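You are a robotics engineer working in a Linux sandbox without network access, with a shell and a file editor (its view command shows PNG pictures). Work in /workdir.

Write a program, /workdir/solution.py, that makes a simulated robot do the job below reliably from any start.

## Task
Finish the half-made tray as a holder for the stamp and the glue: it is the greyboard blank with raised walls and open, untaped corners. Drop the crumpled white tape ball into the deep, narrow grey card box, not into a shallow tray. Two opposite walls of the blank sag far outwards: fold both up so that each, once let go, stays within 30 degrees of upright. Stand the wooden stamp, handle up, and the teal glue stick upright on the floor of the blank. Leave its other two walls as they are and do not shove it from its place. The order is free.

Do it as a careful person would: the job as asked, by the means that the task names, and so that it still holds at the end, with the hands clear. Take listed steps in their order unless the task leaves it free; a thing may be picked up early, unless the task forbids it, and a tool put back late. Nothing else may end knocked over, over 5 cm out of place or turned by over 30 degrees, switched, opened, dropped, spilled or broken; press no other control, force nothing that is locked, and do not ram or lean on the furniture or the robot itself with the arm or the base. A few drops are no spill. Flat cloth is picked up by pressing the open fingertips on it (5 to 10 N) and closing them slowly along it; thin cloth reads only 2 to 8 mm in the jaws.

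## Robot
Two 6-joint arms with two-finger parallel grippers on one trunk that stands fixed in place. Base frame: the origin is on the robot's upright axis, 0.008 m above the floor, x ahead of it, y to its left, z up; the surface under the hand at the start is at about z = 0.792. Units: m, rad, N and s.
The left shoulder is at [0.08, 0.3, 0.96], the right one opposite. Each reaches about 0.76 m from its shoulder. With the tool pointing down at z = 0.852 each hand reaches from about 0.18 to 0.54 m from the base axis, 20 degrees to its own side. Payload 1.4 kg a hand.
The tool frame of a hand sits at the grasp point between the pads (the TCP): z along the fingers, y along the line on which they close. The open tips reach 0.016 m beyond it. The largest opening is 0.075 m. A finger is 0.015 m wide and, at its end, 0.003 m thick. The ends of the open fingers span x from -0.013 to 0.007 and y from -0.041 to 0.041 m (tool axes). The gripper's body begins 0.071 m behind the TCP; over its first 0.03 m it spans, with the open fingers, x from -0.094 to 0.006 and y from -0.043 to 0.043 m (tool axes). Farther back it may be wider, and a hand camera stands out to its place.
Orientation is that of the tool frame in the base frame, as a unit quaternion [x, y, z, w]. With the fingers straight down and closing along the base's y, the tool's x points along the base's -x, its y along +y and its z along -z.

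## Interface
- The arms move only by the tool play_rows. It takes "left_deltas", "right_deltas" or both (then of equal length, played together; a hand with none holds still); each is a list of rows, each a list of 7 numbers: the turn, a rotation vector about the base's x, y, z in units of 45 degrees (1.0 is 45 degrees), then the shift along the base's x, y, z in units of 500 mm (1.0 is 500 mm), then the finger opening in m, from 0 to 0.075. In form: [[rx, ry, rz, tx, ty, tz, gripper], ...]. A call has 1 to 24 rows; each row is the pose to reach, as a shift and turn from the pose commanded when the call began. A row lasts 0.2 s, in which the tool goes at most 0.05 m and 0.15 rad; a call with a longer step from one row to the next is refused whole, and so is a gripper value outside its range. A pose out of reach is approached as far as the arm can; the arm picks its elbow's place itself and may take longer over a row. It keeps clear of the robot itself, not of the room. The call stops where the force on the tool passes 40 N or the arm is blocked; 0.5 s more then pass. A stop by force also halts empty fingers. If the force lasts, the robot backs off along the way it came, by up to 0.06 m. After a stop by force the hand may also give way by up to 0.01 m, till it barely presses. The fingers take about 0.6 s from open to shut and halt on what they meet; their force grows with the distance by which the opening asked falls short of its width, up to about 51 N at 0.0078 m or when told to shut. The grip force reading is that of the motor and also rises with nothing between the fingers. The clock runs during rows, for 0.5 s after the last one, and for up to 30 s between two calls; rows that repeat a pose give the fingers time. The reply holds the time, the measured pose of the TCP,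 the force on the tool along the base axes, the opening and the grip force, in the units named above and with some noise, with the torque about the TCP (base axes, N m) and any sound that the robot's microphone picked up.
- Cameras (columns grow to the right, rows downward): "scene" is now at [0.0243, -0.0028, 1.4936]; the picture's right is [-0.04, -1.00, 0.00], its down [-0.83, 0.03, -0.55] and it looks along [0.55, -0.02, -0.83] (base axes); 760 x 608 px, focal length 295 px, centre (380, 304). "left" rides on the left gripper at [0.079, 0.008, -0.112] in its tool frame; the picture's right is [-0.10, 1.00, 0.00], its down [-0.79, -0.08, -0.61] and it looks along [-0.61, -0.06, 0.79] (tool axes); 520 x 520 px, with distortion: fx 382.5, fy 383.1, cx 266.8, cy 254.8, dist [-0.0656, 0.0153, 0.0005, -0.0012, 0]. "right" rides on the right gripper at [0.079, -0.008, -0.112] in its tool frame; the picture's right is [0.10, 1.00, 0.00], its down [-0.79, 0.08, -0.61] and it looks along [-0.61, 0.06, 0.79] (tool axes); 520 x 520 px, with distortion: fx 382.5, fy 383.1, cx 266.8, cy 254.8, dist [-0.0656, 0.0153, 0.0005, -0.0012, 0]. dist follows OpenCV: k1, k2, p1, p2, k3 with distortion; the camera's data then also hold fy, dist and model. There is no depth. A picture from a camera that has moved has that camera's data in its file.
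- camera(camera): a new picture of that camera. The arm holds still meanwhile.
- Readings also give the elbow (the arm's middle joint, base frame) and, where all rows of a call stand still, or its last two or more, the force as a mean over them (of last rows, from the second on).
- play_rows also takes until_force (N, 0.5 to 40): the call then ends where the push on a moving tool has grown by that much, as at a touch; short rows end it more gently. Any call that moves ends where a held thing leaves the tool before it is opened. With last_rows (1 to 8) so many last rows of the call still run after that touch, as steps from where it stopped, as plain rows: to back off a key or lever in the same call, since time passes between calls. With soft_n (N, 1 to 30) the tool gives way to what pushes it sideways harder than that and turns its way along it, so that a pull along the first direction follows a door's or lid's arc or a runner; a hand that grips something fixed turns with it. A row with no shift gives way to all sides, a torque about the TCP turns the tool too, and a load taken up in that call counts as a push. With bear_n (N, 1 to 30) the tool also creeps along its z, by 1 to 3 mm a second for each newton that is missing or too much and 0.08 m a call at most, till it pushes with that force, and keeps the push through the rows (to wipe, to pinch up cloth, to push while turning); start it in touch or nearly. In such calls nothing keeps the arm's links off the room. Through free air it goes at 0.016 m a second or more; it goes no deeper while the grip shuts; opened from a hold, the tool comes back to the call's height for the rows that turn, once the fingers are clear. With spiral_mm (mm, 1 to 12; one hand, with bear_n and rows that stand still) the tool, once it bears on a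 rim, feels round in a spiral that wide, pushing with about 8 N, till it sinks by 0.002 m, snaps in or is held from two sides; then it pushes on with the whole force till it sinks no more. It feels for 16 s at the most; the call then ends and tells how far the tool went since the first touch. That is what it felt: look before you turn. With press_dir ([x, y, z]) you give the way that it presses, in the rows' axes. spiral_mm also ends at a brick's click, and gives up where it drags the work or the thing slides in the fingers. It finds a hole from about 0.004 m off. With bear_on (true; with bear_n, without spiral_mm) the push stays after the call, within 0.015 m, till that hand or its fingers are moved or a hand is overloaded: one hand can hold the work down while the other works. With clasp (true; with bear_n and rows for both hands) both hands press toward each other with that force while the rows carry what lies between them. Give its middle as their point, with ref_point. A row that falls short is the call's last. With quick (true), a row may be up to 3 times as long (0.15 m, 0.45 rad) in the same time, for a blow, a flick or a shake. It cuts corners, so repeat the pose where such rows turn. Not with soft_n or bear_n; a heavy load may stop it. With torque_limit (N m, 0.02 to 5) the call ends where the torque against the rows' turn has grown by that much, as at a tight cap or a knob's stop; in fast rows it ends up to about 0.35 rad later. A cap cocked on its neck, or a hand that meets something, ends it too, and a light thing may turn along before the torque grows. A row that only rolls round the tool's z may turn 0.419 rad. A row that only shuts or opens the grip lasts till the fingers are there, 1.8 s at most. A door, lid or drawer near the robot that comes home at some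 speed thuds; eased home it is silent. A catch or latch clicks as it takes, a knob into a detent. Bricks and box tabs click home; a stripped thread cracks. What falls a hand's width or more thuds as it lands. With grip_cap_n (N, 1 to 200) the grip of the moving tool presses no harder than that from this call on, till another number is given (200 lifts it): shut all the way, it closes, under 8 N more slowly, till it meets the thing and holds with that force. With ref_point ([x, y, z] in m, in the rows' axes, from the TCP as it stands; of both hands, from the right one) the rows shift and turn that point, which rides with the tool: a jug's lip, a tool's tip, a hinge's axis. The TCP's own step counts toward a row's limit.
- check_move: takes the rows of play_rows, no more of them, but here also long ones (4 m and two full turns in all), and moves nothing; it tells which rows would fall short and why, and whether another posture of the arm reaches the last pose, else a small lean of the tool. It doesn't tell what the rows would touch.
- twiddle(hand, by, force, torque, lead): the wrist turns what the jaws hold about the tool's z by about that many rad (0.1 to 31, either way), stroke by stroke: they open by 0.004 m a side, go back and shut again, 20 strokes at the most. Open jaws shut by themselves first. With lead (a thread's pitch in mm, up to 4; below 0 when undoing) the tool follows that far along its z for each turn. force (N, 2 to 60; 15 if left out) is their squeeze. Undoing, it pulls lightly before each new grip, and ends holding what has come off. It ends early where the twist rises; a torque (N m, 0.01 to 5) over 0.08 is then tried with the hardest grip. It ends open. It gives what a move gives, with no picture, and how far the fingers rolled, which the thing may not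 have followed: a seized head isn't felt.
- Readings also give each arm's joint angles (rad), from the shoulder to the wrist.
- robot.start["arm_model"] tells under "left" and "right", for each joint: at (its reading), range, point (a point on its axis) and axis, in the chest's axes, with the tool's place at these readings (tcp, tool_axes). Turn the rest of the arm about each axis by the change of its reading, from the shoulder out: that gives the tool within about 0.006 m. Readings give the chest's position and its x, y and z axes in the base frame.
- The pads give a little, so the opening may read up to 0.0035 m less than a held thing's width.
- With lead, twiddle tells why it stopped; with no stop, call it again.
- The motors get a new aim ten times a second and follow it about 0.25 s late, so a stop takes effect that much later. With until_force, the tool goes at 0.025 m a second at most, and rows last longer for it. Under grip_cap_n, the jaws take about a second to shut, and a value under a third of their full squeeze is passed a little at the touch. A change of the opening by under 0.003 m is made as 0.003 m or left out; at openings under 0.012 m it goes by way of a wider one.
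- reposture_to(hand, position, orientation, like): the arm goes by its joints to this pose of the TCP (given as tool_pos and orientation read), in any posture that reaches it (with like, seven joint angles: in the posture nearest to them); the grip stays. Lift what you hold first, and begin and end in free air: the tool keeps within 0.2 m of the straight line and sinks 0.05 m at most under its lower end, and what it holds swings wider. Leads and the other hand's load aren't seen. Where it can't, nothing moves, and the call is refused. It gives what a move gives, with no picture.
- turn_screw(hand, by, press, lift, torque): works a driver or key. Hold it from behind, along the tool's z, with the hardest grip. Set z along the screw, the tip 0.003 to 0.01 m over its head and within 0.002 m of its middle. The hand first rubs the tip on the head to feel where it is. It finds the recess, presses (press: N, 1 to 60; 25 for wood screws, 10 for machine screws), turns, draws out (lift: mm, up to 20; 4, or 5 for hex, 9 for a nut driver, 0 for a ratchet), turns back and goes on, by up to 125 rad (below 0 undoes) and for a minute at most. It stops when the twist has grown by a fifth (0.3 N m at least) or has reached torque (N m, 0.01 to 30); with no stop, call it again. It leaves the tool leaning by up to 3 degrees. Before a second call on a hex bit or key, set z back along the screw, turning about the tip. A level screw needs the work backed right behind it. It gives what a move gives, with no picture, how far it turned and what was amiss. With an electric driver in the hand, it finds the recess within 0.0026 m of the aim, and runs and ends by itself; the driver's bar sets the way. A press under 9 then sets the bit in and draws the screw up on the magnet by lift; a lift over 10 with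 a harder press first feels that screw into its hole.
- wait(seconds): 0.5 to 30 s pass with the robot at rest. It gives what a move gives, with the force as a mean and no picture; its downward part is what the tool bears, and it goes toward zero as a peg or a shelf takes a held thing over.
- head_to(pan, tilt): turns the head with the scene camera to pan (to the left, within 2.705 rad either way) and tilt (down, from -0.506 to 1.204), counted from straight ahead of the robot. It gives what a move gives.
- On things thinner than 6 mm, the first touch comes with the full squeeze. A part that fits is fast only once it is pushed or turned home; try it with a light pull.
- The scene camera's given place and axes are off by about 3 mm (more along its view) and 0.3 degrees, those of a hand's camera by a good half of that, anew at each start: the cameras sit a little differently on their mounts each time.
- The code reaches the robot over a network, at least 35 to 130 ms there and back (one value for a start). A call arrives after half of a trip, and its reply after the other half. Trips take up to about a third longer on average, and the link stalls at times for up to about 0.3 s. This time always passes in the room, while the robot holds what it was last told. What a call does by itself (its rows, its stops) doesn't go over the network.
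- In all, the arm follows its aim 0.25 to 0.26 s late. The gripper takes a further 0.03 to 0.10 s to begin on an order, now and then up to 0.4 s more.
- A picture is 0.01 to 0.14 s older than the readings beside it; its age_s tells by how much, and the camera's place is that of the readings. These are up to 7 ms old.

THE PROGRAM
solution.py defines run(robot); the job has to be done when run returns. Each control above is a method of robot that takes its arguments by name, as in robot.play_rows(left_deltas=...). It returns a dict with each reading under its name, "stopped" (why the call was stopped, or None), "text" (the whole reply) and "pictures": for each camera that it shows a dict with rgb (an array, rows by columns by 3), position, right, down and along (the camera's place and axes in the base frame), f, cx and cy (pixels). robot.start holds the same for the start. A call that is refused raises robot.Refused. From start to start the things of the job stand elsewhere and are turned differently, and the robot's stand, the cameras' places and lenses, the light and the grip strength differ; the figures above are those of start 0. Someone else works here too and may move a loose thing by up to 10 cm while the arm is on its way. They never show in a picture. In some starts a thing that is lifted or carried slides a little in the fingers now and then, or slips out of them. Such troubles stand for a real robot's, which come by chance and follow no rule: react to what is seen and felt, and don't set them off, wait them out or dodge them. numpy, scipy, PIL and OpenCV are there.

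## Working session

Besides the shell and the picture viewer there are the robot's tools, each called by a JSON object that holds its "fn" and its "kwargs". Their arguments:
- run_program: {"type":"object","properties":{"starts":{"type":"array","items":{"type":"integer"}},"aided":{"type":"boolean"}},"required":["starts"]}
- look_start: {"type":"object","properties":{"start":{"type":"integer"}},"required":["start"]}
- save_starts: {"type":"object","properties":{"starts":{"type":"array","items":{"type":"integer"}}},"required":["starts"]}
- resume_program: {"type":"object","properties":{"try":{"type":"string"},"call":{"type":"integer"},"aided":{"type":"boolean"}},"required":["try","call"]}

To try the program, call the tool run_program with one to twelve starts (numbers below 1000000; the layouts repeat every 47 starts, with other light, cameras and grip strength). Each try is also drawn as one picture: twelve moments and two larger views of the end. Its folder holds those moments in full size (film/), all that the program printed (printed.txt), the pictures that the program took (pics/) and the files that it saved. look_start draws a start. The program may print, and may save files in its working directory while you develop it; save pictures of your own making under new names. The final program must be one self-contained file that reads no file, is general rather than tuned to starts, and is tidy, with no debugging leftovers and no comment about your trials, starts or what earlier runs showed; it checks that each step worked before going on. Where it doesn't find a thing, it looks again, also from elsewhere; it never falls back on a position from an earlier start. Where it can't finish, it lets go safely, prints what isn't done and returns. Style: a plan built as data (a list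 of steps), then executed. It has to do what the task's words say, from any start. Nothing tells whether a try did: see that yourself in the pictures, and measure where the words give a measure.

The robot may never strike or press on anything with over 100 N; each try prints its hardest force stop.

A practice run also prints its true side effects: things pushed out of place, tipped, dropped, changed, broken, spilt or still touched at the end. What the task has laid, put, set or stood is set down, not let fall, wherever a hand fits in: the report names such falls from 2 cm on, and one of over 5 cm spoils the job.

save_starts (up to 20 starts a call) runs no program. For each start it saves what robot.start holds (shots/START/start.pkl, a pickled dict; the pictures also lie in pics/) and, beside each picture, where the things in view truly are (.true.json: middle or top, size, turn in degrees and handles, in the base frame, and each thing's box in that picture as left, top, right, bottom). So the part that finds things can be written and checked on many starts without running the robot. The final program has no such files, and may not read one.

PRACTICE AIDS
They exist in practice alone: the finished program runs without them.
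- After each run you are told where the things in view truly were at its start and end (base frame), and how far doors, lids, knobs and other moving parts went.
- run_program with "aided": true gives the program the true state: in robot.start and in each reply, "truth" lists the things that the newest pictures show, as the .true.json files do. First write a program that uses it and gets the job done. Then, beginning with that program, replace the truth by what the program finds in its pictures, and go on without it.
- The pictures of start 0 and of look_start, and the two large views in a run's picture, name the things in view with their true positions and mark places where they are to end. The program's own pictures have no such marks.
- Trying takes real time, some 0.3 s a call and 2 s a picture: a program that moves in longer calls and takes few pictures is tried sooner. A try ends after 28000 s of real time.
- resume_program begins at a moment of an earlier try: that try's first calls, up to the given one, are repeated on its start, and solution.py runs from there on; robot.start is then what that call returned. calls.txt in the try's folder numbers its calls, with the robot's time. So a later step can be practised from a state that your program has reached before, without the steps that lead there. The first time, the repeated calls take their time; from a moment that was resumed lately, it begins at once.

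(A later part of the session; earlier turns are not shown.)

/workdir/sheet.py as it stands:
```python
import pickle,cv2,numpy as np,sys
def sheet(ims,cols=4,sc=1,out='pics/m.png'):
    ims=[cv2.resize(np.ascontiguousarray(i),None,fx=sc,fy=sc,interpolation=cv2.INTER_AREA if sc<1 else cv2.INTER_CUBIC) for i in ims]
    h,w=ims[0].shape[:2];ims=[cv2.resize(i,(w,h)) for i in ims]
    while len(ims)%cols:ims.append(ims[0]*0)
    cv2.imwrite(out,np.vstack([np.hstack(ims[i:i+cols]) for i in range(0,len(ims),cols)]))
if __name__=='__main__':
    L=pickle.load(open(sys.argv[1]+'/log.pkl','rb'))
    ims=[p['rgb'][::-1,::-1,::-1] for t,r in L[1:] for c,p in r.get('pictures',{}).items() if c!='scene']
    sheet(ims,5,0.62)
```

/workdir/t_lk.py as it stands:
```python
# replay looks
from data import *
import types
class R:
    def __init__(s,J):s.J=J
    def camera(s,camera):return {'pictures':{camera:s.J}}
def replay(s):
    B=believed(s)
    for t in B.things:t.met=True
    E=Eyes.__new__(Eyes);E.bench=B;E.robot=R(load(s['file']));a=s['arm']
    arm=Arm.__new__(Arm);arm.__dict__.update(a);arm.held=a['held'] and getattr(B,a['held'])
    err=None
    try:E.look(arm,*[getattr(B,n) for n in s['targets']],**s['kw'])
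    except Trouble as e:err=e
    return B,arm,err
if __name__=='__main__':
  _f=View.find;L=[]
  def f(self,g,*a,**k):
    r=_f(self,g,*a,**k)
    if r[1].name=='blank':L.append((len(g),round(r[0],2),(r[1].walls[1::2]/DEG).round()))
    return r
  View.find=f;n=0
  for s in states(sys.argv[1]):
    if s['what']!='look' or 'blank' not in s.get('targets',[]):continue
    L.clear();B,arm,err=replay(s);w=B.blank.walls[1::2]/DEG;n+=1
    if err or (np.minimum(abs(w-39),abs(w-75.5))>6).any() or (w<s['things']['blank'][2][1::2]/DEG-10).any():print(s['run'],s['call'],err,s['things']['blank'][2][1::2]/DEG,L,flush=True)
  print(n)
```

```bash
cd /workdir && cat task.py dbg.py; cat ev.sh lg.sh sm.sh mk.sh
```

```text
from eyes import *


# ------------------------------------------------------------------ working

FOLD_SQUEEZE = 14       # too light to flick the blank away
UPRIGHT = 64 * DEG      # a wall at this angle is safely within 30 degrees of upright


class NoWay(Trouble):
    """Neither hand can do this as the things now stand."""


@contextlib.contextmanager
def reported():
    try:
        yield
    except Trouble as trouble:
        print(f"Trouble: {trouble}.")


class Worker:
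    """The skills that the plan's steps call on, and the checks that tell whether a step is done."""

    def __init__(self, robot):
        self.robot, self.bench = robot, Bench()
        self.eyes = Eyes(robot, self.bench)
        self.arms = [Arm(robot, "left"), Arm(robot, "right")]
        self.busy = None
        self.homes = {}         # where the blank stood when work on each wall began

    def begin(self):
        for arm in self.arms:
            with reported():
                arm.follow([arm.joints + [0, -0.2, 0, 0, 0, 0]], STEADY)
                self.park(arm)
        self.eyes.survey()

    def park(self, arm):
        yaw = bearing(self.eyes.work - arm.linkage.origin) + np.sign(arm.linkage.origin[1]) * 85 * DEG
        arm.follow(self.bench.route(arm, [yaw, -0.25, 1.75, 1.25, 0, 0]), FAST)

    def take_turn(self, arm):
        """Let only this arm, or none, be over the work."""
        if self.busy and self.busy is not arm:
            self.park(self.busy)
        self.busy = arm

    def travel(self, arm, goal, opening=None):
        self.take_turn(arm)
        openings = opening and [min(arm.jaws, opening), opening, opening]
        arm.follow(self.bench.route(arm, arm.reach(goal)), STEADY if arm.held else FAST, openings)

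    def inspect(self, arm, thing, like=None):
        """Bring the hand to where it sees the thing well, and look; follow the thing if it has been moved."""
        if self.bench.blank.seen and not arm.measured:
            self.travel(arm, self.bench.viewpoint(arm, self.bench.blank), WIDE)
            self.eyes.measure(arm)
        for _ in range(2):
            expected = thing.p
            self.travel(arm, self.bench.viewpoint(arm, thing, like), None if arm.held else WIDE)
            self.eyes.look(arm, thing)
            if norm(thing.p - expected) < 0.025:
                break

    def nearest(self, thing):
        return min(self.arms, key=lambda arm: norm(thing.p - arm.linkage.origin))

    def require(self, *things):
        """Search with a hand's camera, spot by spot, for each thing that the head camera did not see."""
        for thing in things:
            last = thing.p
            for way in [(0, 0), (0, 0.16), (0, -0.16), (0.15, 0), (0.15, 0.16), (0.15, -0.16), (0, 0.32)]:
                if not thing.seen:
                    thing.p = np.r_[(self.eyes.work if last is None else last)[:2] + way, self.bench.table]
                    with contextlib.suppress(Trouble):
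                        self.inspect(self.nearest(thing), thing)
            if not thing.seen:
                thing.p = last
                raise Trouble(f"the {thing.name} is nowhere to be seen")

    def choose(self, arms, way, what):
        ways = [way(arm) for arm in arms]
        best = np.argmin([found[0] for found in ways])
        if ways[best][1] is None:
            raise NoWay(f"there is no way to {what}")
        return arms[best], *ways[best][1:]

    def pick(self, thing, targets):
        def way(arm):
            return self.bench.way_to_move(arm, thing, *targets(thing))

        try:
            arm, grasp, _ = self.choose(self.arms, way, f"move the {thing.name}")
        except NoWay:
            self.inspect(self.nearest(thing), thing)
            arm, grasp, _ = self.choose(self.arms, way, f"move the {thing.name}")
        self.inspect(arm, thing, thing.pose @ grasp)
        _, grasp, _ = self.choose([arm], way, f"move the {thing.name}")
        self.travel(arm, thing.pose @ grasp @ BACK, thing.gape)
        self.eyes.look(arm, thing, close=True)
        arm.move(thing.pose @ grasp, exact=True)
        arm.take(thing)
        arm.move(pose(Z * LIFT) @ arm.pose)
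        return arm

    def target_for(self, arm, targets):
        def way(arm):
            return self.bench.way_to_put(arm, arm.held, arm.grasp[None], np.zeros(1), *targets)

        return self.choose([arm], way, f"put the {arm.held.name} down")[2]

    def set_down(self, arm, target, holder=None):
        """Bring the held thing to the target, which follows its holder, if it has one, and let go."""
        thing, holders = arm.held, [holder] if holder else []
        within = holder and inv(holder.pose) @ target

        def over(height):
            return pose(Z * height) @ (holder.pose @ within if holder else target)

        self.travel(arm, over(LIFT) @ arm.grasp)
        self.eyes.look(arm, *holders, close=True)
        for _ in range(3):
            arm.move(over(26 * MM) @ arm.grasp)
            self.eyes.look(arm, *holders, close=True)
            arm.move(over(18 * MM) @ arm.grasp)
            arm.move(over(-2 * MM) @ arm.grasp, SLOW)
            self.eyes.look(arm)
            aloft = thing.p[2] - place(target)[2]
            if aloft < 4 * MM and thing.R[:, 2] @ target[:3, 2] > np.cos(6 * DEG):
                break
        if holder and aloft > 11 * MM:
            raise Trouble(f"the {thing.name} does not go down")
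        arm.let_go()
        thing.pose = over(0)
        if thing is self.bench.ball:
            thing.pose = pose(np.r_[thing.middle[:2], self.bench.table])
        arm.withdraw()

    def clear(self, arm):
        """Put back what the hand still holds, and take the hand away from the things."""
        if arm.held:
            self.set_down(arm, arm.held.came_from)
        elif place(arm.pose)[2] < self.bench.table + 0.1:
            arm.grip(max(arm.opening, FOLD_GAPE))
            arm.withdraw()
        self.take_turn(None)

    def attempt(self, skill, subject):
        """Try the skill; then clear the hand away and see what has come of it."""
        with reported():
            skill(self, subject)
        for _ in range(3):
            if self.busy:
                with reported():
                    self.clear(self.busy)
        if self.busy:
            raise Trouble(f"the {self.busy.side} hand cannot get clear")
        self.eyes.survey()

    def give_up(self):
        """Lower what a hand still holds until it touches, let it go, and draw back."""
        for arm in self.arms:
            if arm.held:
                with reported():
                    arm.lower(min(hull[:, 2].min() for hull in arm.held.hulls()) - self.bench.table)
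                    arm.let_go()
                    arm.withdraw()

    def make_way(self, way, subject):
        """Set the subject of a step, or a thing that is in its way, on a bare spot such that there is a way."""
        def cost_with(thing, elsewhere):
            with thing.imagined(elsewhere):
                return min(way(arm)[0] for arm in self.arms)

        bench = self.bench
        for thing in sorted(bench.known(bench.blank, bench.box), key=lambda thing: norm(thing.p - subject.p)):
            if thing is subject or cost_with(thing, pose(-Z) @ thing.pose) < BLOCKED:
                onward = remembered(lambda target: 1.2 * max(cost_with(thing, target) - 15, 0),
                                    slice(0 if thing.symmetry else 2, 4))
                targets = *bench.targets_aside(thing, self.eyes.head.bare), onward
                with contextlib.suppress(NoWay):
                    arm = self.pick(thing, lambda _: targets)
                    break
        else:
            raise Trouble(f"nothing can be moved to make way at the {subject.name}")
        self.set_down(arm, self.target_for(arm, targets))

    def carry(self, thing, holder, targets):
        try:
            arm = self.pick(thing, targets)
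        except NoWay:
            self.make_way(lambda arm: self.bench.way_to_move(arm, thing, *targets(thing)), thing)
            return
        self.inspect(arm, holder, self.target_for(arm, targets(thing)) @ arm.grasp)
        self.set_down(arm, self.target_for(arm, targets(thing)), holder)
        self.travel(arm, self.bench.viewpoint(arm, holder, arm.pose), WIDE)
        self.eyes.look(arm, holder, *[thing] * thing.crisp)

    def bin_ball(self, name):
        ball, box = getattr(self.bench, name), self.bench.box
        self.require(self.bench.blank, box, ball)
        if not self.binned(name):
            self.carry(ball, box, self.bench.targets_in_box)

    def binned(self, name):
        ball, box = getattr(self.bench, name), self.bench.box
        return ball.seen and box.seen and norm(ball.p - box.p) < 0.04

    def stand(self, name):
        thing, blank = getattr(self.bench, name), self.bench.blank
        self.require(blank, thing)
        if not self.standing(name):
            self.carry(thing, blank, self.bench.targets_in_blank)

    def standing(self, name):
        thing, blank = getattr(self.bench, name), self.bench.blank
        return (thing.seen and blank.seen and thing.lean < 10 * DEG
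                and np.abs(blank.own(thing.p)).max() < blank.half - 8 * MM)

    def fold(self, k):
        """Take the wall between the fingers: as they shut, it rises and lifts the hand a little."""
        bench, blank, out = self.bench, self.bench.blank, circle(k * np.pi / 2)

        def way(arm):
            return bench.way_to_fold(arm, k)

        def at(hand, outwards, upwards):
            return blank.pose @ pose((out * outwards + Z * upwards) * MM) @ hand

        self.require(blank)
        self.inspect(min(self.arms, key=lambda arm: way(arm)[0] + norm(blank.p - arm.linkage.origin)),
                     blank, blank.pose @ slants([0], [30 * DEG])[0])
        if self.folded(k):
            return
        try:
            arm, pinch, banked = self.choose([self.busy], way, "fold the wall")
        except NoWay:
            if min(way(arm)[0] for arm in self.arms) >= BLOCKED:
                self.make_way(way, blank)
            return
        self.travel(arm, at(banked, 8, 48), FOLD_GAPE)
        self.eyes.look(arm, blank, close=True)
        strayed = blank.p - self.homes.setdefault(k, blank.p)
        arm.move(at(banked, 16, 24))
        arm.move(at(banked, 16, 0), SLOW, exact=True)
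        arm.grip(0.026)
        arm.move(at(pinch, 8, 0), SLOW, exact=True)
        arm.grip(0, FOLD_SQUEEZE)
        if arm.opening > 4 * MM:
            arm.move(at(pinch, 6, 10), CREEP)
        arm.grip(0, FULL_GRIP)
        back_home = place(at(pinch, 2, 0)) - place(arm.pose) - strayed * (norm(strayed) < 0.04)
        arm.move(pose(back_home * [1, 1, 0]) @ arm.pose, SLOW, exact=True)
        arm.grip(0.024)
        arm.move(pose(Z * 38 * MM) @ arm.pose)
        self.inspect(arm, blank, arm.pose)

    def folded(self, k):
        return self.bench.blank.seen and self.bench.blank.walls[k] > UPRIGHT


# Each step: what is to be so, the check for it, the skill that makes it so, and what both are about.
PLAN = [
    ("the tape ball is in the deep box", Worker.binned, Worker.bin_ball, "ball"),
    ("the blank's right wall stays up", Worker.folded, Worker.fold, 3),
    ("the blank's left wall stays up", Worker.folded, Worker.fold, 1),
    ("the stamp stands in the blank", Worker.standing, Worker.stand, "stamp"),
    ("the glue stick stands in the blank", Worker.standing, Worker.stand, "glue"),
]
ROUNDS, ATTEMPTS = 2, 4     # a second round mends what a later step has undone


def run(robot):
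    worker = Worker(robot)
    with reported():
        worker.begin()
        for _, done, skill, subject in PLAN * ROUNDS:
            for _ in range(ATTEMPTS):
                if not done(worker, subject):
                    worker.attempt(skill, subject)
    worker.give_up()
    for aim, done, _, subject in PLAN:
        print("Done:" if done(worker, subject) else "NOT done:", aim)
import pickle, time, functools, traceback
np.set_printoptions(precision=1, suppress=True, linewidth=220)
_NAMES = {'blank': 'greyboard blank', 'box': 'deep card box', 'stamp': 'lot stamp', 'glue': 'glue stick', 'ball': 'crumpled tape ball'}
_S = {'n': 0, 'truth': {}, 'walls': [], 'finds': [], 'pic': None}
def say(*a): print(f"[{_S['n']}]", *a, file=open('out.txt', 'a'))
def _tr(name):
    t = _S['truth'].get(_NAMES[name])
    return t and f"true {np.array(t['centre'])/MM} y{t['yaw']:.0f} t{t['tilt']}"
class _Robot:
    def __init__(s, r): s.r = r; s.start = r.start; s.Refused = r.Refused; s.note(r.start)
    def note(s, rep):
        if 'truth' in rep:
            for t in rep['truth']:
                o = _S['truth'].get(t['name'])
                if t['name'] in _NAMES.values() and o and t['name'] != _NAMES.get(_S.get('holding')) and norm(np.array(o['centre']) - t['centre']) > 0.006:
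                    say('MOVED', t['name'], (np.array(t['centre']) - o['centre']) / MM, 'yaw', t['yaw'] - o['yaw'], 'tilt', t['tilt'])
                _S['truth'][t['name']] = t
            _S['walls'] = [t['now'] for t in rep['truth'] if t['name'] == 'blank wall']
    def __getattr__(s, k):
        def f(**kw):
            rep = getattr(s.r, k)(**kw); _S['n'] += 1; s.note(rep)
            if k == 'camera': _S['k'] = _S.get('k', -1) + 1; _S['pic'] = (_S['k'], _S['n'], kw['camera'])
            if k == 'play_rows':
                sd = 'left' if 'left_deltas' in kw else 'right'
                say('    rows', sd, len(kw[sd + '_deltas']), 't', rep['t'], np.array(rep[sd + '_tool_pos']) / MM, 'open', rep[sd + '_opening'], rep[sd + '_finger_force'], 'F', rep[sd + '_ft_force'], rep['stopped'] or '', [rep[q] for q in rep if 'sound' in q or 'hear' in q] or '', _tr(_S.get('watch', 'blank')) or '', _S['walls'] if _S.get('watch') == 'blank' else '')
            return rep
        return f
_find = View.find
def _dfind(self, guesses, reach, doubt, tries=1, pivot=np.zeros(3)):
    t0 = time.process_time(); r = _find(self, guesses, reach, doubt, tries, pivot); th = r[1]
    t = _S['truth'].get(_NAMES.get(th.name)); g = guesses[0]
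    say(f'  find {th.name} x{len(guesses)} {r[0]:.2f} at', th.middle / MM, 'moved', (th.middle - g.middle) / MM, f'lean {th.lean/DEG:.0f}', th.walls / DEG if len(th.walls) else '',
        f"err {((th.p if th.name == 'blank' else th.middle) - t['centre']) / MM} tilt {t['tilt']}" if t else '', f'{time.process_time()-t0:.1f}s')
    px = r[2].trace(th)[1]
    _S['finds'].append((_S['pic'], th.name, r[0], px, r[2].pick(r[2].free, px)))
    return r
View.find = _dfind
def _wrap(cls, name, watch=None):
    f = getattr(cls, name)
    def g(self, *a, **k):
        say(name, *[getattr(x, 'side', getattr(x, 'name', x if isinstance(x, (int, str)) else '')) for x in a])
        if watch: _S['watch'] = watch(a)
        if cls is Eyes: _S.setdefault('states', []).append(dict(call=_S['n'] + 1, pic=_S.get('k', -1) + 1, what=name, kw=k, table=self.bench.table, head_error=self.head_error, things={t.name: (t.p, t.R, t.walls) for t in self.bench.things},
            targets=[t.name for t in a[1:]], arm=a and dict(side=a[0].side, offset=a[0].offset, twist=a[0].twist, reading=a[0].reading, opening=a[0].opening, grasp=a[0].grasp, held=a[0].held and a[0].held.name), truth={n: _S['truth'].get(m) for n, m in _NAMES.items()}))
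        try: r = f(self, *a, **k)
        except Trouble as e:
            if not hasattr(e, 'told'): e.told = 1; say('TROUBLE', e)
            raise
        if cls is Eyes and a and isinstance(a[0], Arm): say('  arm', a[0].offset / MM, turn_vector(a[0].twist[:3, :3]) / DEG, f'table {self.bench.table/MM:.1f}')
        if name == 'choose': say('  chose', r[0].side, *([place(r[1]) / MM, 'tilt', round(np.arccos(-r[1][2, 2]) / DEG), 'bank', round(apart(r[1], r[2])[1] / DEG)] if 'fold' in a[2] else []))
        return r
    setattr(cls, name, g)
for _n in ('survey', 'measure', 'look'): _wrap(Eyes, _n)
for _n in ('make_way', 'choose', 'clear', 'set_down'): _wrap(Worker, _n)
_carry = Arm.play
def _dplay(self, *a, **k):
    _S['holding'] = self.held and self.held.name; return _carry(self, *a, **k)
Arm.play = _dplay
_wrap(Worker, 'pick', lambda a: a[0].name); _wrap(Worker, 'fold', lambda a: 'blank')
PLAN = [(a, b, getattr(Worker, c.__name__), d) for a, b, c, d in PLAN]
_run = run
def run(robot):
    t0 = time.process_time()
    try: _run(_Robot(robot))
    except BaseException: say(traceback.format_exc()); raise
    finally:
        say('cpu', time.process_time() - t0); pickle.dump(_S['finds'], open('finds.pkl', 'wb')); pickle.dump(_S.get('states'), open('states.pkl', 'wb'))
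#!/bin/bash
# ev.sh RUNDIR: events in one line
grep -E "TROUBLE|make_way|\] pick|\] fold |DROP|set_down" $1/out.txt | sed -E 's/TROUBLE (there is |the )?/!/; s/ +$//' | cut -c1-38 | uniq | tr '\n' ';'; echo
#!/bin/bash
# lg.sh RUN from to
awk -v a=$2 -v b=$3 '{n=substr($1,2)+0} n>=a&&n<=b' $1/out.txt | sed -E 's/ +/ /g; s/ t [0-9.]+//; s/, 7[0-9]\.[0-9], 7[0-9]\.[0-9](, -?0\.[0-9])*\]/]/; s/rows //; s/ [0-9.]+s$//; s/ F \[[^]]*\]//' | grep -v -E 'choose|chose' | cut -c1-${4:-170}
#!/bin/bash
# summary of runs: sm.sh 014
for d in /workdir/runs/$1_start*; do echo "== $(basename $d) $(grep -c . $d/calls.txt) calls; $(grep -h 'cpu' $d/out.txt | cut -c1-16)"; grep -h -E "MOVED|TROUBLE|Error" $d/out.txt | grep -v -E "ball .*-[345].\.\]" | cut -c1-150; grep -h 'NOT' $d/printed.txt; done
#!/bin/bash
# usage: mk.sh files...
cd /workdir
for f in "$@"; do sed '/^if __name__/,$d' $f | grep -v -E '^from (base|kin|vis|vision|motion|plan|eyes|task) import' ; done > solution.py
python3 -m py_compile solution.py && wc -l solution.py
```

```bash
cd /workdir && ./ev.sh runs/023_start14114; cat runs/023_start14114/printed.txt; ./lg.sh runs/023_start14114 0 70 150 | head -120; ls runs/023_start14114 runs/023_start14114/pics | head -30
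```

```text
[5] pick ball;[16] !box is not where it was;[16] set_down right;[27] pick ball;[36] !box is not where it was;[36] set_down right;[47] pick ball;[56] !box is not where it was;[56] set_down right;[67] pick ball;[76] !box is not where it was;[76] set_down right;[87] fold 3;[108] fold 1;[127] pick stamp;[127] !no way to move the stamp;[129] !no way to move the stamp;[129] make_way  stamp;[129] pick stamp;[129] !no way to move the stamp;[131] !no way to move the stamp;[131] pick ball;[139] set_down right;[152] pick stamp;[163] set_down right  blank;[176] pick glue;[187] set_down right  blank;[205] pick ball;[207] !ball is not where it was;[209] pick ball;[211] !ball is not where it was;[213] pick ball;[215] !ball is not where it was;[217] pick ball;[219] !ball is not where it was;
Trouble: the box is not where it was.
Trouble: the box is not where it was.
Trouble: the box is not where it was.
Trouble: the box is not where it was.
Trouble: the ball is not where it was.
Trouble: the ball is not where it was.
Trouble: the ball is not where it was.
Trouble: the ball is not where it was.
NOT done: the tape ball is in the deep box
Done: the blank's right wall stays up
Done: the blank's left wall stays up
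Done: the stamp stands in the blank
Done: the glue stick stands in the blank
[1] left 4 [407.4 297.8 951.8] open 0.075 0.1 
[2] left 6 [294.9 404.6 990.6] open 0.075 0.0 
[3] right 4 [ 404.8 -297.6 948.6] open 0.075 0.1 
[4] right 12 [ 115.2 -550.2 992. ] open 0.075 0.1 
[4] survey
[5] find blank x1012 0.65 at [ 388.8 -464.9 816.8] moved [474.7 -93.7 0. ] lean 0 [73. 39. 73. 39.]
[5] find box x736 0.59 at [ 267. -835.3 830. ] moved [ 352.9 -464.1 0. ] lean 0
[5] find stamp x2668 0.75 at [ 422.2 -629. 837.5] moved [ 508. -257.8 0. ] lean 0
[5] find glue x1104 0.59 at [ 520. -222.8 848.5] moved [605.8 148.5 0. ] lean 0
[5] find ball x1 0.51 at [ 390.1 -465.3 822. ] moved [ 1.3 -0.4 0. ] lean 0
[5] pick ball 
[6] right 10 [ 382.3 -462. 956.3] open 0.075 0.1 
[6] measure right
[7] find blank x5 0.72 at [ 387.5 -458.7 817.3] moved [-1.3 6.2 0.6] lean 0 [72.8 36.2 73. 38.6]
[7] arm [ 0.3 -3.4 1.6] [ 2.3 -1.2 -1.5] table 800.6
[8] right 6 [ 322.9 -418.1 939.9] open 0.075 0.1 
[8] look right ball
[9] find blank x1 0.71 at [ 391.4 -461.6 817.3] moved [ 3.9 -2.8 0. ] lean 0 [72.8 36.2 73. 38.6]
[9] find stamp x1 0.71 at [ 422.3 -624.3 838.1] moved [ 1.5 -1.7 0. ] lean 0
[9] find ball x1 0.51 at [ 391.4 -463.5 822.6] moved [ 2.6 -4.4 0. ] lean 0
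[9] arm [ 0.1 -3.3 4.4] [ 1.6 -2.5 -1.1] table 800.6
[10] right 3 [ 352.6 -438.7 858.7] open 0.075 0.1 
[10] look right ball
[11] find blank x1 0.75 at [ 392.2 -462.3 817.3] moved [ 0.9 -0.7 0. ] lean 0 [72.8 36.2 73. 38.6]
[11] find stamp x1 0.71 at [ 429.4 -633.8 838.1] moved [ 7.1 -9.4 0. ] lean 0
[11] find ball x1 0.47 at [ 401. -467.2 822.6] moved [ 9.6 -3.7 0. ] lean 0
[11] arm [-0. -3.1 4.3] [ 1.5 -2.8 -1. ] table 800.6
[12] right 4 [ 390.1 -460.9 818.7] open 0.075 0.0 
[13] right 2 [ 390.6 -461.8 818.5] open 0.0471 6.1 
[14] right 3 [ 391.6 -461.3 869.8] open 0.041 11.2 
[15] right 22 [ 180.8 -770.1 974.9] open 0.0406 9.6 
[15] look right box
[16] find box x1 0.01 at [ 265.4 -826.5 830.6] moved [-0.3 2.2 0. ] lean 0
[16] find box x272 0.05 at [ 374.8 -809.1 830.6] moved [198.8 64.5 0. ] lean 0
[16] TROUBLE the box is not where it was
[16] clear right
[16] set_down right 
[17] right 23 [ 389.9 -460.3 864.3] open 0.0406 9.0 
[17] look right
[18] find stamp x1 0.76 at [ 428.7 -630.4 838.1] moved [-0.7 3.3 0. ] lean 0
[18] arm [-0. -3.1 3.9] [ 1.4 -3. -0.9] table 800.6
[19] right 2 [ 389. -459.4 841.4] open 0.0406 9.1 
[19] look right
[20] find blank x1 0.65 at [ 392.8 -461.1 817.3] moved [0.6 1.2 0. ] lean 0 [72.8 36.2 73. 38.6]
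[20] find stamp x1 0.74 at [ 427.9 -629.7 838.1] moved [-0.8 0.8 0. ] lean 0
[20] arm [-0. -3.2 3.6] [ 1.3 -2.8 -0.9] table 800.6
[21] right 1 [ 388.8 -459.2 833.6] open 0.0406 9.4 
[22] right 3 [ 391.4 -460. 818. ] open 0.0406 9.5 
[22] look right
[23] find blank x1 0.68 at [ 392.3 -461.9 817.3] moved [-0.5 -0.8 0. ] lean 0 [72.8 36.2 73. 38.6]
[23] find stamp x1 0.71 at [ 426.6 -629.6 838.1] moved [-1.3 0.1 0. ] lean 0
[23] arm [ 0. -3.2 4.5] [ 1.2 -2.6 -0.7] table 800.6
[24] right 2 [ 391.1 -459.9 816.6] open 0.0636 0.0 
[25] right 4 [ 355.9 -439.2 860.3] open 0.0636 0.0 
[26] right 9 [ 117.3 -552.3 992.6] open 0.0636 0.0 
[26] survey
[27] find blank x1 0.67 at [ 387.5 -458.9 817.3] moved [-4.9 3. 0. ] lean 0 [72.8 36.2 73. 38.6]
[27] find box x1 0.58 at [ 265.9 -830.2 830.6] moved [ 0.1 -1.4 0. ] lean 0
[27] find stamp x1 0.73 at [ 420.8 -622.6 838.1] moved [-5.8 7. 0. ] lean 0
[27] find glue x1 0.55 at [ 518.4 -216.7 849.1] moved [-0.1 0.1 0. ] lean 0
[27] find ball x1 0.47 at [ 389.7 -458. 822.6] moved [-1.7 5.4 0. ] lean 0
[27] pick ball 
[28] right 7 [ 322.8 -414.6 931.4] open 0.0736 0.0 
[28] look right ball
[29] find blank x1 0.69 at [ 392.2 -461.4 817.3] moved [ 4.7 -2.5 0. ] lean 0 [72.8 36.2 73. 38.6]
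[29] find stamp x1 0.71 at [ 422.6 -624.4 838.1] moved [ 1.8 -1.8 0. ] lean 0
[29] find ball x1 0.54 at [ 393.4 -463. 822.6] moved [ 3.7 -4.9 0. ] lean 0
[29] arm [-0.1 -3.1 3.3] [ 1.3 -2.6 -0.8] table 800.6
[30] right 3 [ 356.1 -436.8 860.5] open 0.0736 0.1 
[30] look right ball
[31] find blank x1 0.76 at [ 391.9 -462.3 817.3] moved [-0.3 -0.9 0. ] lean 0 [72.8 36.2 73. 38.6]
[31] find stamp x1 0.72 at [ 428.5 -633.2 838.1] moved [ 5.9 -8.8 0. ] lean 0
[31] find ball x1 0.45 at [ 401.2 -465.8 822.6] moved [ 7.9 -2.8 0. ] lean 0
[31] arm [-0.2 -2.9 4.4] [ 1.4 -2.9 -0.9] table 800.6
[32] right 4 [ 393.7 -459.3 818.3] open 0.0736 0.1 
[33] right 2 [ 394.7 -459.7 818.8] open 0.0463 6.7 
[34] right 3 [ 395.8 -460.1 868.3] open 0.0413 16.6 
[35] right 18 [ 295.6 -733. 975.3] open 0.0401 10.5 
[35] look right box
[36] find box x1 0.02 at [ 266.7 -833.2 830.6] moved [ 0.8 -3. 0. ] lean 0
[36] find box x272 0.06 at [ 383.3 -826.5 830.6] moved [206. 48. 0.] lean 0
[36] TROUBLE the box is not where it was
[36] clear right
[36] set_down right 
[37] right 19 [ 393.1 -458.6 864.8] open 0.0401 10.4 
[37] look right
[38] find stamp x1 0.77 at [ 427.9 -629.5 838.1] moved [-0.7 3.7 0. ] lean 0
[38] arm [-0.2 -2.9 3.8] [ 1.3 -3. -0.8] table 800.6
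[39] right 2 [ 390.8 -459.3 842. ] open 0.0401 10.3 
[39] look right
[40] find blank x1 0.65 at [ 391.9 -462.1 817.3] moved [-0. 0.3 0. ] lean 0 [72.8 36.2 73. 38.6]
[40] find stamp x1 0.76 at [ 425.9 -630.4 838.1] moved [-2. -0.9 0. ] lean 0
[40] arm [-0.2 -2.9 3.4] [ 1.4 -2.8 -0.9] table 800.6
[41] right 1 [ 391.3 -459.6 835. ] open 0.0401 10.5 
[42] right 3 [ 394.3 -459.1 818.2] open 0.0401 11.0 
[42] look right
[43] find blank x1 0.74 at [ 392.1 -461.2 817.3] moved [0.2 0.9 0. ] lean 0 [72.8 36.2 73. 38.6]
[43] find stamp x1 0.66 at [ 424.7 -626.8 838.1] moved [-1.2 3.6 0. ] lean 0
[43] arm [-0.2 -3. 3.7] [ 1.2 -2.6 -0.7] table 800.6
[44] right 2 [ 392.7 -459.5 816.9] open 0.0641 0.0 
[45] right 4 [ 356.1 -439.3 860.4] open 0.0641 0.1 
[46] right 9 [ 116.5 -550.9 992.5] open 0.0641 0.0 
[46] survey
[47] find blank x1 0.65 at [ 387.5 -458.9 817.3] moved [-4.6 2.2 0. ] lean 0 [72.8 36.2 73. 38.6]
[47] find box x1 0.58 at [ 264.5 -824.2 830.6] moved [-1.4 6. 0. ] lean 0
[47] find stamp x1 0.74 at [ 420.8 -622.6 838.1] moved [-3.8 4.2 0. ] lean 0
[47] find glue x1 0.57 at [ 518.6 -216.8 849.1] moved [ 0.1 -0.1 0. ] lean 0
[47] find ball x1 0.46 at [ 391. -456.6 822.6] moved [-2.4 6.4 0. ] lean 0
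[47] pick ball 
[48] right 8 [ 325.2 -414.6 935.1] open 0.0741 0.1 
[48] look right ball
[49] find blank x1 0.71 at [ 391.6 -462.2 817.3] moved [ 4. -3.2 0. ] lean 0 [72.8 36.2 73. 38.6]
[49] find stamp x1 0.72 at [ 421.7 -625.1 838.1] moved [ 0.9 -2.5 0. ] lean 0
[49] find ball x1 0.51 at [ 393.2 -461.1 822.6] moved [ 2.3 -4.5 0. ] lean 0
[49] arm [-0.3 -2.9 3.2] [ 1.3 -2.7 -0.8] table 800.6
[50] right 3 [ 356.5 -436.2 860.7] open 0.0741 0.0 
[50] look right ball
[51] find blank x1 0.78 at [ 392.1 -462.3 817.3] moved [ 0.6 -0.1 0. ] lean 0 [72.8 36.2 73. 38.6]
[51] find stamp x1 0.72 at [ 429.4 -634.2 838.1] moved [ 7.6 -9. 0. ] lean 0
[51] find ball x1 0.55 at [ 402. -463.4 822.6] moved [ 8.8 -2.3 0. ] lean 0
runs/023_start14114:
calls.txt
film
film.png
finds.pkl
out.txt
pics
printed.txt
solution.py
states.pkl

runs/023_start14114/pics:
000_left.json
000_left.png
000_right.json
000_right.png
000_scene.json
000_scene.png
006_scene.json
006_scene.png
009_right.json
009_right.png
011_right.json
011_right.png
014_right.json
014_right.png
021_right.json
021_right.png
024_right.json
024_right.png
```

View /workdir/runs/023_start14114/pics/006_scene.png

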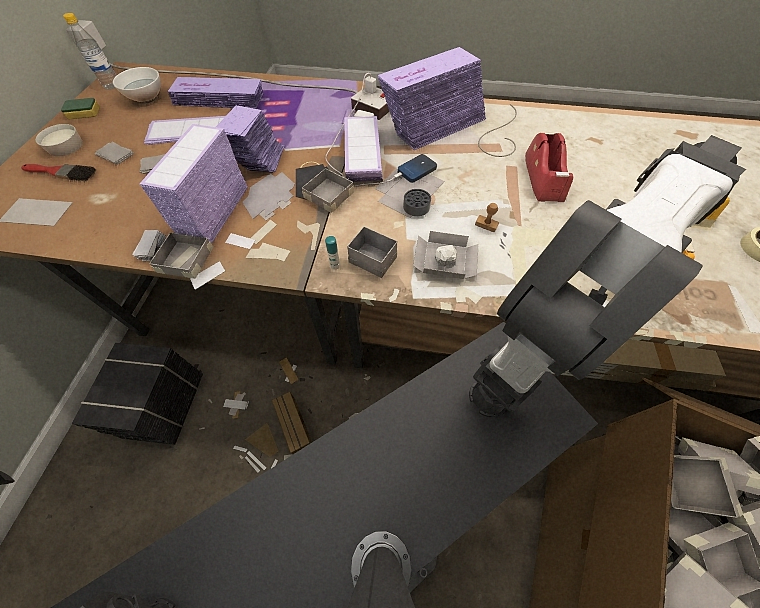

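```bash
cd /workdir && ./lg.sh runs/023_start14114 127 152 150 | grep -v "arm \[" | head -70; ./lg.sh runs/023_start14114 200 211 150; ls runs/023_start14114/pics | grep scene.png; cat t_sv.py; cat show.py
```

```text
[127] find blank x1 0.72 at [ 393.6 -457.9 817.3] moved [-1.3 2.3 0. ] lean 0 [72.6 76.4 72.8 73.9]
[127] find box x1 0.58 at [ 263.5 -818. 830.6] moved [ 1. -6.5 0. ] lean 0
[127] find stamp x1 0.74 at [ 420.8 -622.6 838.1] moved [0. 0. 0.] lean 0
[127] find glue x1 0.58 at [ 518.6 -216.8 849.1] moved [ 0.2 -0.1 0. ] lean 0
[127] find ball x1 0.62 at [ 395.5 -457.4 822.6] moved [ 1.1 -0.6 0. ] lean 0
[127] pick stamp 
[127] TROUBLE there is no way to move the stamp
[128] right 8 [ 388.1 -591.7 971. ] open 0.0745 0.1 
[128] look right stamp
[129] find stamp x1 0.72 at [ 426.3 -624.9 838.1] moved [ 5.5 -2.3 0. ] lean 0
[129] TROUBLE there is no way to move the stamp
[129] make_way stamp
[129] pick stamp 
[129] TROUBLE there is no way to move the stamp
[130] right 1 [ 393. -594.9 969.9] open 0.0745 0.0 
[130] look right stamp
[131] find stamp x1 0.71 at [ 427.3 -625.2 838.1] moved [ 0.9 -0.3 0. ] lean 0
[131] TROUBLE there is no way to move the stamp
[131] pick ball 
[132] right 8 [ 388.6 -455.6 957.3] open 0.0745 0.0 
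[132] look right ball
[133] find blank x1 0.77 at [ 395. -453.8 817.3] moved [1.4 4.1 0. ] lean 0 [72.6 76.4 72.8 73.9]
[133] find ball x1 0.45 at [ 395.3 -452. 822.6] moved [-0.2 5.4 0. ] lean 0
[134] right 3 [ 395.3 -449.4 888.7] open 0.0745 0.0 
[134] look right ball
[135] find blank x1 0.64 at [ 393.2 -455.7 817.3] moved [-1.8 -1.9 0. ] lean 0 [72.6 76.4 72.8 73.9]
[135] find ball x1 0.17 at [ 393.5 -453.9 822.6] moved [-1.8 -1.9 0. ] lean 0
[136] right 4 [ 394.5 -449.4 829.3] open 0.0745 0.0 
[137] right 1 [ 395.9 -449.4 829.6] open 0.0745 0.0 
[138] right 2 [ 396.4 -449.2 830. ] open 0.0465 5.7 
[139] right 3 [ 397.5 -449.4 878.7] open 0.0401 9.9 
[139] set_down right 
[140] right 19 [ 285.8 -573. 877.6] open 0.04 9.2 
[140] look right
[142] right 2 [ 285.7 -572.3 855.3] open 0.04 9.4 
[142] look right
[144] right 1 [ 285.6 -572.2 847.4] open 0.04 8.9 
[145] right 3 [ 285.2 -571.3 830.1] open 0.04 9.3 
[145] look right
[147] right 2 [ 284.7 -571.3 826. ] open 0.064 0.1 
[148] right 4 [ 285.1 -571.6 886.6] open 0.064 0.0 
[148] clear right
[149] right 2 [ 285.4 -571.5 886.5] open 0.064 0.1 
[150] right 4 [ 285.3 -571.9 945.8] open 0.064 0.0 
[151] right 6 [ 115. -551.1 995.7] open 0.064 0.0 
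[151] survey
[152] find blank x1 0.72 at [ 393.9 -458. 817.3] moved [ 0.7 -2.2 0. ] lean 0 [72.6 76.4 72.8 73.9]
[152] find box x1 0.60 at [ 264.8 -820.4 830.6] moved [ 1.3 -2.4 0. ] lean 0
[152] find stamp x1 0.74 at [ 420.8 -622.6 838.1] moved [-6.4 2.6 0. ] lean 0
[152] find glue x1 0.57 at [ 518.5 -216.7 849.1] moved [-0.1 0.1 0. ] lean 0
[152] find ball x1 0.32 at [ 277.5 -573. 822.6] moved [-7.7 2.6 0. ] lean 0
[152] find ball x33 0.42 at [ 150.9 -666.3 822.6] moved [252.9 167.3 0. ] lean 0
[152] pick stamp 
[200] right 2 [ 426.3 -455. 868.6] open 0.0418 0.0 
[201] right 4 [ 411.7 -456.3 927.7] open 0.0418 0.1 
[202] right 4 [ 389.3 -453.9 956.7] open 0.0748 0.0 
[202] look right blank glue
[203] find stamp x1 0.69 at [ 374.4 -474.9 839.4] moved [-3.4 -2.1 0. ] lean 0
[203] find blank x1 0.53 at [ 394.5 -457.4 817.3] moved [0.1 0.2 0. ] lean 0 [72.1 75.5 73.4 74.5]
[203] find blank x8 0.43 at [ 394.7 -457.5 817.3] moved [0.3 0.1 0. ] lean 0 [72.3 40.9 73. 74.4]
[203] find glue x1 0.65 at [ 426.9 -454.9 850.4] moved [0. 0.7 0. ] lean 0
[203] arm [-0.7 -2.6 -1.6] [ 2.2 -2.2 -0.9] table 800.6
[203] clear right
[204] right 10 [ 115.9 -550.3 995. ] open 0.0748 0.0 
[204] survey
[205] find blank x1 0.57 at [ 393.3 -457.7 817.3] moved [-1.1 -0.3 0. ] lean 0 [72.1 75.5 73.4 74.5]
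[205] find box x1 0.58 at [ 262.8 -814.5 830.6] moved [-0.8 4.2 0. ] lean 0
[205] find stamp x1 0.65 at [ 373.6 -474.9 839.4] moved [-0.8 -0. 0. ] lean 0
[205] find glue x1 0.54 at [ 427.7 -455.3 850.4] moved [ 0.8 -0.4 0. ] lean 0
[205] find ball x1 0.47 at [ 148.9 -661.3 822.6] moved [-0.6 2.7 0. ] lean 0
[205] pick ball 
[206] right 4 [ 146.8 -650.7 964.4] open 0.0748 0.0 
[206] look right ball
[207] find ball x1 0.00 at [ 151.3 -662.4 822.6] moved [ 2.4 -1.1 0. ] lean 0
[207] find ball x37 0.36 at [ 17.9 -708. 822.6] moved [-11.8 -7. 0. ] lean 0
[207] TROUBLE the ball is not where it was
[207] clear right
[208] right 4 [ 116.9 -550.4 996.4] open 0.0748 0.0 
[208] survey
[209] find blank x1 0.56 at [ 393.3 -457.5 817.3] moved [-0.1 0.2 0. ] lean 0 [72.1 75.5 73.4 74.5]
[209] find box x1 0.58 at [ 263.3 -815.8 830.6] moved [ 0.5 -1.3 0. ] lean 0
[209] find stamp x1 0.64 at [ 373.7 -474.9 839.4] moved [ 0.1 -0. 0. ] lean 0
[209] find glue x1 0.54 at [ 427.6 -455.1 850.4] moved [-0.1 0.2 0. ] lean 0
[209] find ball x1 0.58 at [ 149.3 -662.7 822.6] moved [ 0.4 -1.3 0. ] lean 0
[209] pick ball 
[210] right 4 [ 146.9 -652.3 962.7] open 0.0748 0.0 
[210] look right ball
[211] find ball x1 0.01 at [ 152.9 -661.9 822.6] moved [3.6 0.8 0. ] lean 0
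[211] find ball x37 0.37 at [ 17.1 -708.6 822.6] moved [-13.4 -6.3 0. ] lean 0
[211] TROUBLE the ball is not where it was
[211] clear right
000_scene.png
006_scene.png
034_scene.png
058_scene.png
082_scene.png
105_scene.png
128_scene.png
149_scene.png
177_scene.png
203_scene.png
234_scene.png
238_scene.png
242_scene.png
246_scene.png
250_scene.png
# first survey on saved start pictures / on first run pictures
from data import *
import time
N={'blank':'greyboard blank','box':'deep card box','stamp':'lot stamp','glue':'glue stick','ball':'crumpled tape ball'}
class R:
    def __init__(s,J):s.start={'pictures':{'scene':J}}
    def camera(s,camera):return s.start
sc={}
_f=View.find
def f(self,g,*a,**k):
    r=_f(self,g,*a,**k);sc[r[1].name]=max(sc.get(r[1].name,0),r[0]);return r
View.find=f
allsc=[]
def go(name,J,T):
    sc.clear();b=Bench();e=Eyes(R(J),b);t0=time.time();e.survey();o='';row=[]
    for t in b.things:
        tr=T.get(t.name);err=norm(t.p[:2]-tr['centre'][:2])/MM if tr and t.seen else None
        ok=tr and t.seen and err<22 and t.lean<.2;row.append(sc[t.name] if ok else np.nan)
        if not ok or sc[t.name]<.47:o+=f' {t.name} {sc[t.name]:.2f} '+('hidden ' if not tr else '')+('unseen' if not t.seen else f'at {t.p[:2]} lean {t.lean:.1f}'+(f' err {err:.0f}' if tr else ''))+';'
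    allsc.append(row+[time.time()-t0])
    if o:print(name,o,flush=True)
for a in sys.argv[1:]:
    if a.isdigit():
        T={t['name']:t for t in json.load(open(f'shots/{a}/pics/000_scene.true.json'))['things']};go(a,load(f'shots/{a}/pics/000_scene.png'),{k:T.get(v) for k,v in N.items()})
    else:
        done=set()
        for s in states(a):
            if s['run'] not in done and not s['arm']:done.add(s['run']);go(s['run'],load(s['file']),s['truth'])
print(len(allsc));print(np.nanpercentile(allsc,[0,10,50,100],axis=0))
import json,sys,pickle,cv2,numpy as np,glob
from sheet import sheet
d=sys.argv[1];F=pickle.load(open(d+'/finds.pkl','rb'));sel=[int(a) for a in sys.argv[2:]]
ims=[]
for j,f in enumerate(sorted(glob.glob(d+'/pics/*.png'))[3:]):
    n=f.split('/')[-1][:-4];k=([x[0][1] for x in F if x[0][0]==j]+[0])[0];n=f'[{k}] '+n
    if (sel and k not in sel) or (not sel and ('scene' in n)):continue
    im=cv2.imread(f);J=json.load(open(f[:-3]+'json'));im=cv2.undistort(im,np.array([[J['f'],0,J['cx']],[0,J['fy'],J['cy']],[0,0,1]]),np.array(J['dist'],float)) if 'dist' in J else im;scene='scene' in n;z=1;txt=[n];o=np.zeros(2)
    if scene:
        c=[x[3].mean(0) for x in F if 'scene' in x[0] and x[1]=='blank'][0];z=2;o=np.maximum(c-[150,130],0).astype(int)
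        im=cv2.resize(im[o[1]:o[1]+260,o[0]:o[0]+260],(520,520),interpolation=cv2.INTER_CUBIC);o=o-.25
    for p,name,like,px,free in F:
        if p[0]!=j:continue
        txt.append(f'{name} {like:.2f}')
        for u,fr in zip((px-o)*z,free):
            if abs(u).max()<2000:cv2.circle(im,tuple((u*16).astype(int)),10 if scene else 18,(0,0,255) if fr else (255,0,0),-1,cv2.LINE_AA,4)
    if not scene:im=im[::-1,::-1].copy()
    for i,t in enumerate(txt):cv2.putText(im,t,(4,20+20*i),0,.65,(0,255,255),2)
    ims.append(im)
sheet(ims,min(len(ims),4 if len(ims)<=8 else 5),0.8 if len(ims)<=4 else 0.62)
```

```bash
cd /workdir && cat ed.py t_ms.py data.py; grep -n "Eyes(\|\.survey(\|def survey\|Eyes\.survey" *.py | grep -v solution.py
```

```text
def sub(f,*pairs):
    s=open('/workdir/'+f).read()
    for a,b in zip(pairs[::2],pairs[1::2]):
        assert s.count(a)==1,(f,s.count(a),a[:70]);s=s.replace(a,b)
    open('/workdir/'+f,'w').write(s)
def block(f,start,end,new):
    s=open('/workdir/'+f).read();i=s.index(start);j=s.index(end,i+1) if end else len(s)
    open('/workdir/'+f,'w').write(s[:i]+new+s[j:])
from t_lk import *
import time
rng=np.random.default_rng(1)
def meas(s,twist=None):
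    B=believed(s);E=Eyes.__new__(Eyes);E.bench=B;E.robot=R(load(s['file']));a=s['arm'];E.head_error=s['head_error'];E.head=types.SimpleNamespace(p=np.array([.024,0,1.49]))
    arm=Arm.__new__(Arm);arm.__dict__.update(a);arm.held=None
    if twist is not None:arm.twist=twist
    try:E.measure(arm)
    except Trouble:return None
    return arm,B.blank
res=[];seen=set();t0=time.time()
for s in states(sys.argv[1]):
    if s['what']!='measure' or (s['run'],s['arm']['side']) in seen:continue
    seen.add((s['run'],s['arm']['side']))
    r=meas(s)
    if r is None:print(s['run'],'base fails');continue
    if s['run'].endswith('14138'):print(turn_vector(r[0].twist[:3,:3])/DEG)
    for mag in(5,7,9):
        q=meas(s,r[0].twist@pose(R=turn(unit(rng.normal(size=3))*mag*DEG)))
        res.append((mag,-1 if q is None else apart(inv(q[0].pose)@q[1].pose,inv(r[0].pose)@r[1].pose)[0]/MM))
res=np.array(res)
for m in(5,7,9):e=res[res[:,0]==m,1];print(m,len(e),'fail',(e<0).sum(),'wrong',(e>5).sum(),np.sort(e)[-3:])
print((time.time()-t0)/len(res)*.75)
from eyes import *
import glob,json,pickle,sys,os
from PIL import Image
np.set_printoptions(precision=2,suppress=True,linewidth=200)
def load(f):
    J=json.load(open(f[:-3]+'json'));J['rgb']=np.array(Image.open(f).convert('RGB'));return J
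def states(pat):
    for d in sorted(glob.glob(pat)):
        if not os.path.exists(d+'/states.pkl'):continue
        pics=sorted(glob.glob(d+'/pics/*.png'))[3:]
        for s in pickle.load(open(d+'/states.pkl','rb')) or []:
            if s['pic']<len(pics):s['file']=pics[s['pic']];s['run']=d[5:];yield s
def true_things(s):
    out={}
    for t in Bench().things:
        T=s['truth'].get(t.name)
        if T is None:continue
        z=s['truth']['blank']['centre'][2]-.001
        t.p=np.r_[T['centre'][:2],z];t.R=turn(Z*(T['yaw']+90*(t.name=='blank'))*DEG);t.up=T['centre'][2]-z;t.tilt=T['tilt']
        if t.name=='blank':t.walls=s['things']['blank'][2]
        out[t.name]=t
    return out
def view_of(s):
    J=load(s['file']);v=View(J,[]);a=s['arm']
    if a:
        P=pose(a['offset'])@a['reading']@a['twist'];v.pose=P@inv(a['reading'])@v.pose;v.tool=P
        v.mask([carried(P,x) for x in (*fingers(a['opening']),*skin(PLATE))],6)
    return v
def believed(s):
    b=Bench();b.table=s['table']
    for t in b.things:t.p,t.R,t.walls=s['things'][t.name]
    return b
eyes.py:34:    def survey(self):
mock.py:31:def survey(self,*a,**k):
mock.py:47:Eyes.survey=survey;Eyes.look=look;Eyes.measure=lambda s,arm:setattr(arm,'measured',True)
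t_fp.py:11:    b=Bench();e=Eyes(R(load(f'shots/{a}/pics/000_scene.png')),b);v=e.head;t=T[N[name]]
t_sv.py:15:    sc.clear();b=Bench();e=Eyes(R(J),b);t0=time.time();e.survey();o='';row=[]
task.py:27:        self.eyes = Eyes(robot, self.bench)
task.py:37:        self.eyes.survey()
task.py:159:        self.eyes.survey()
```

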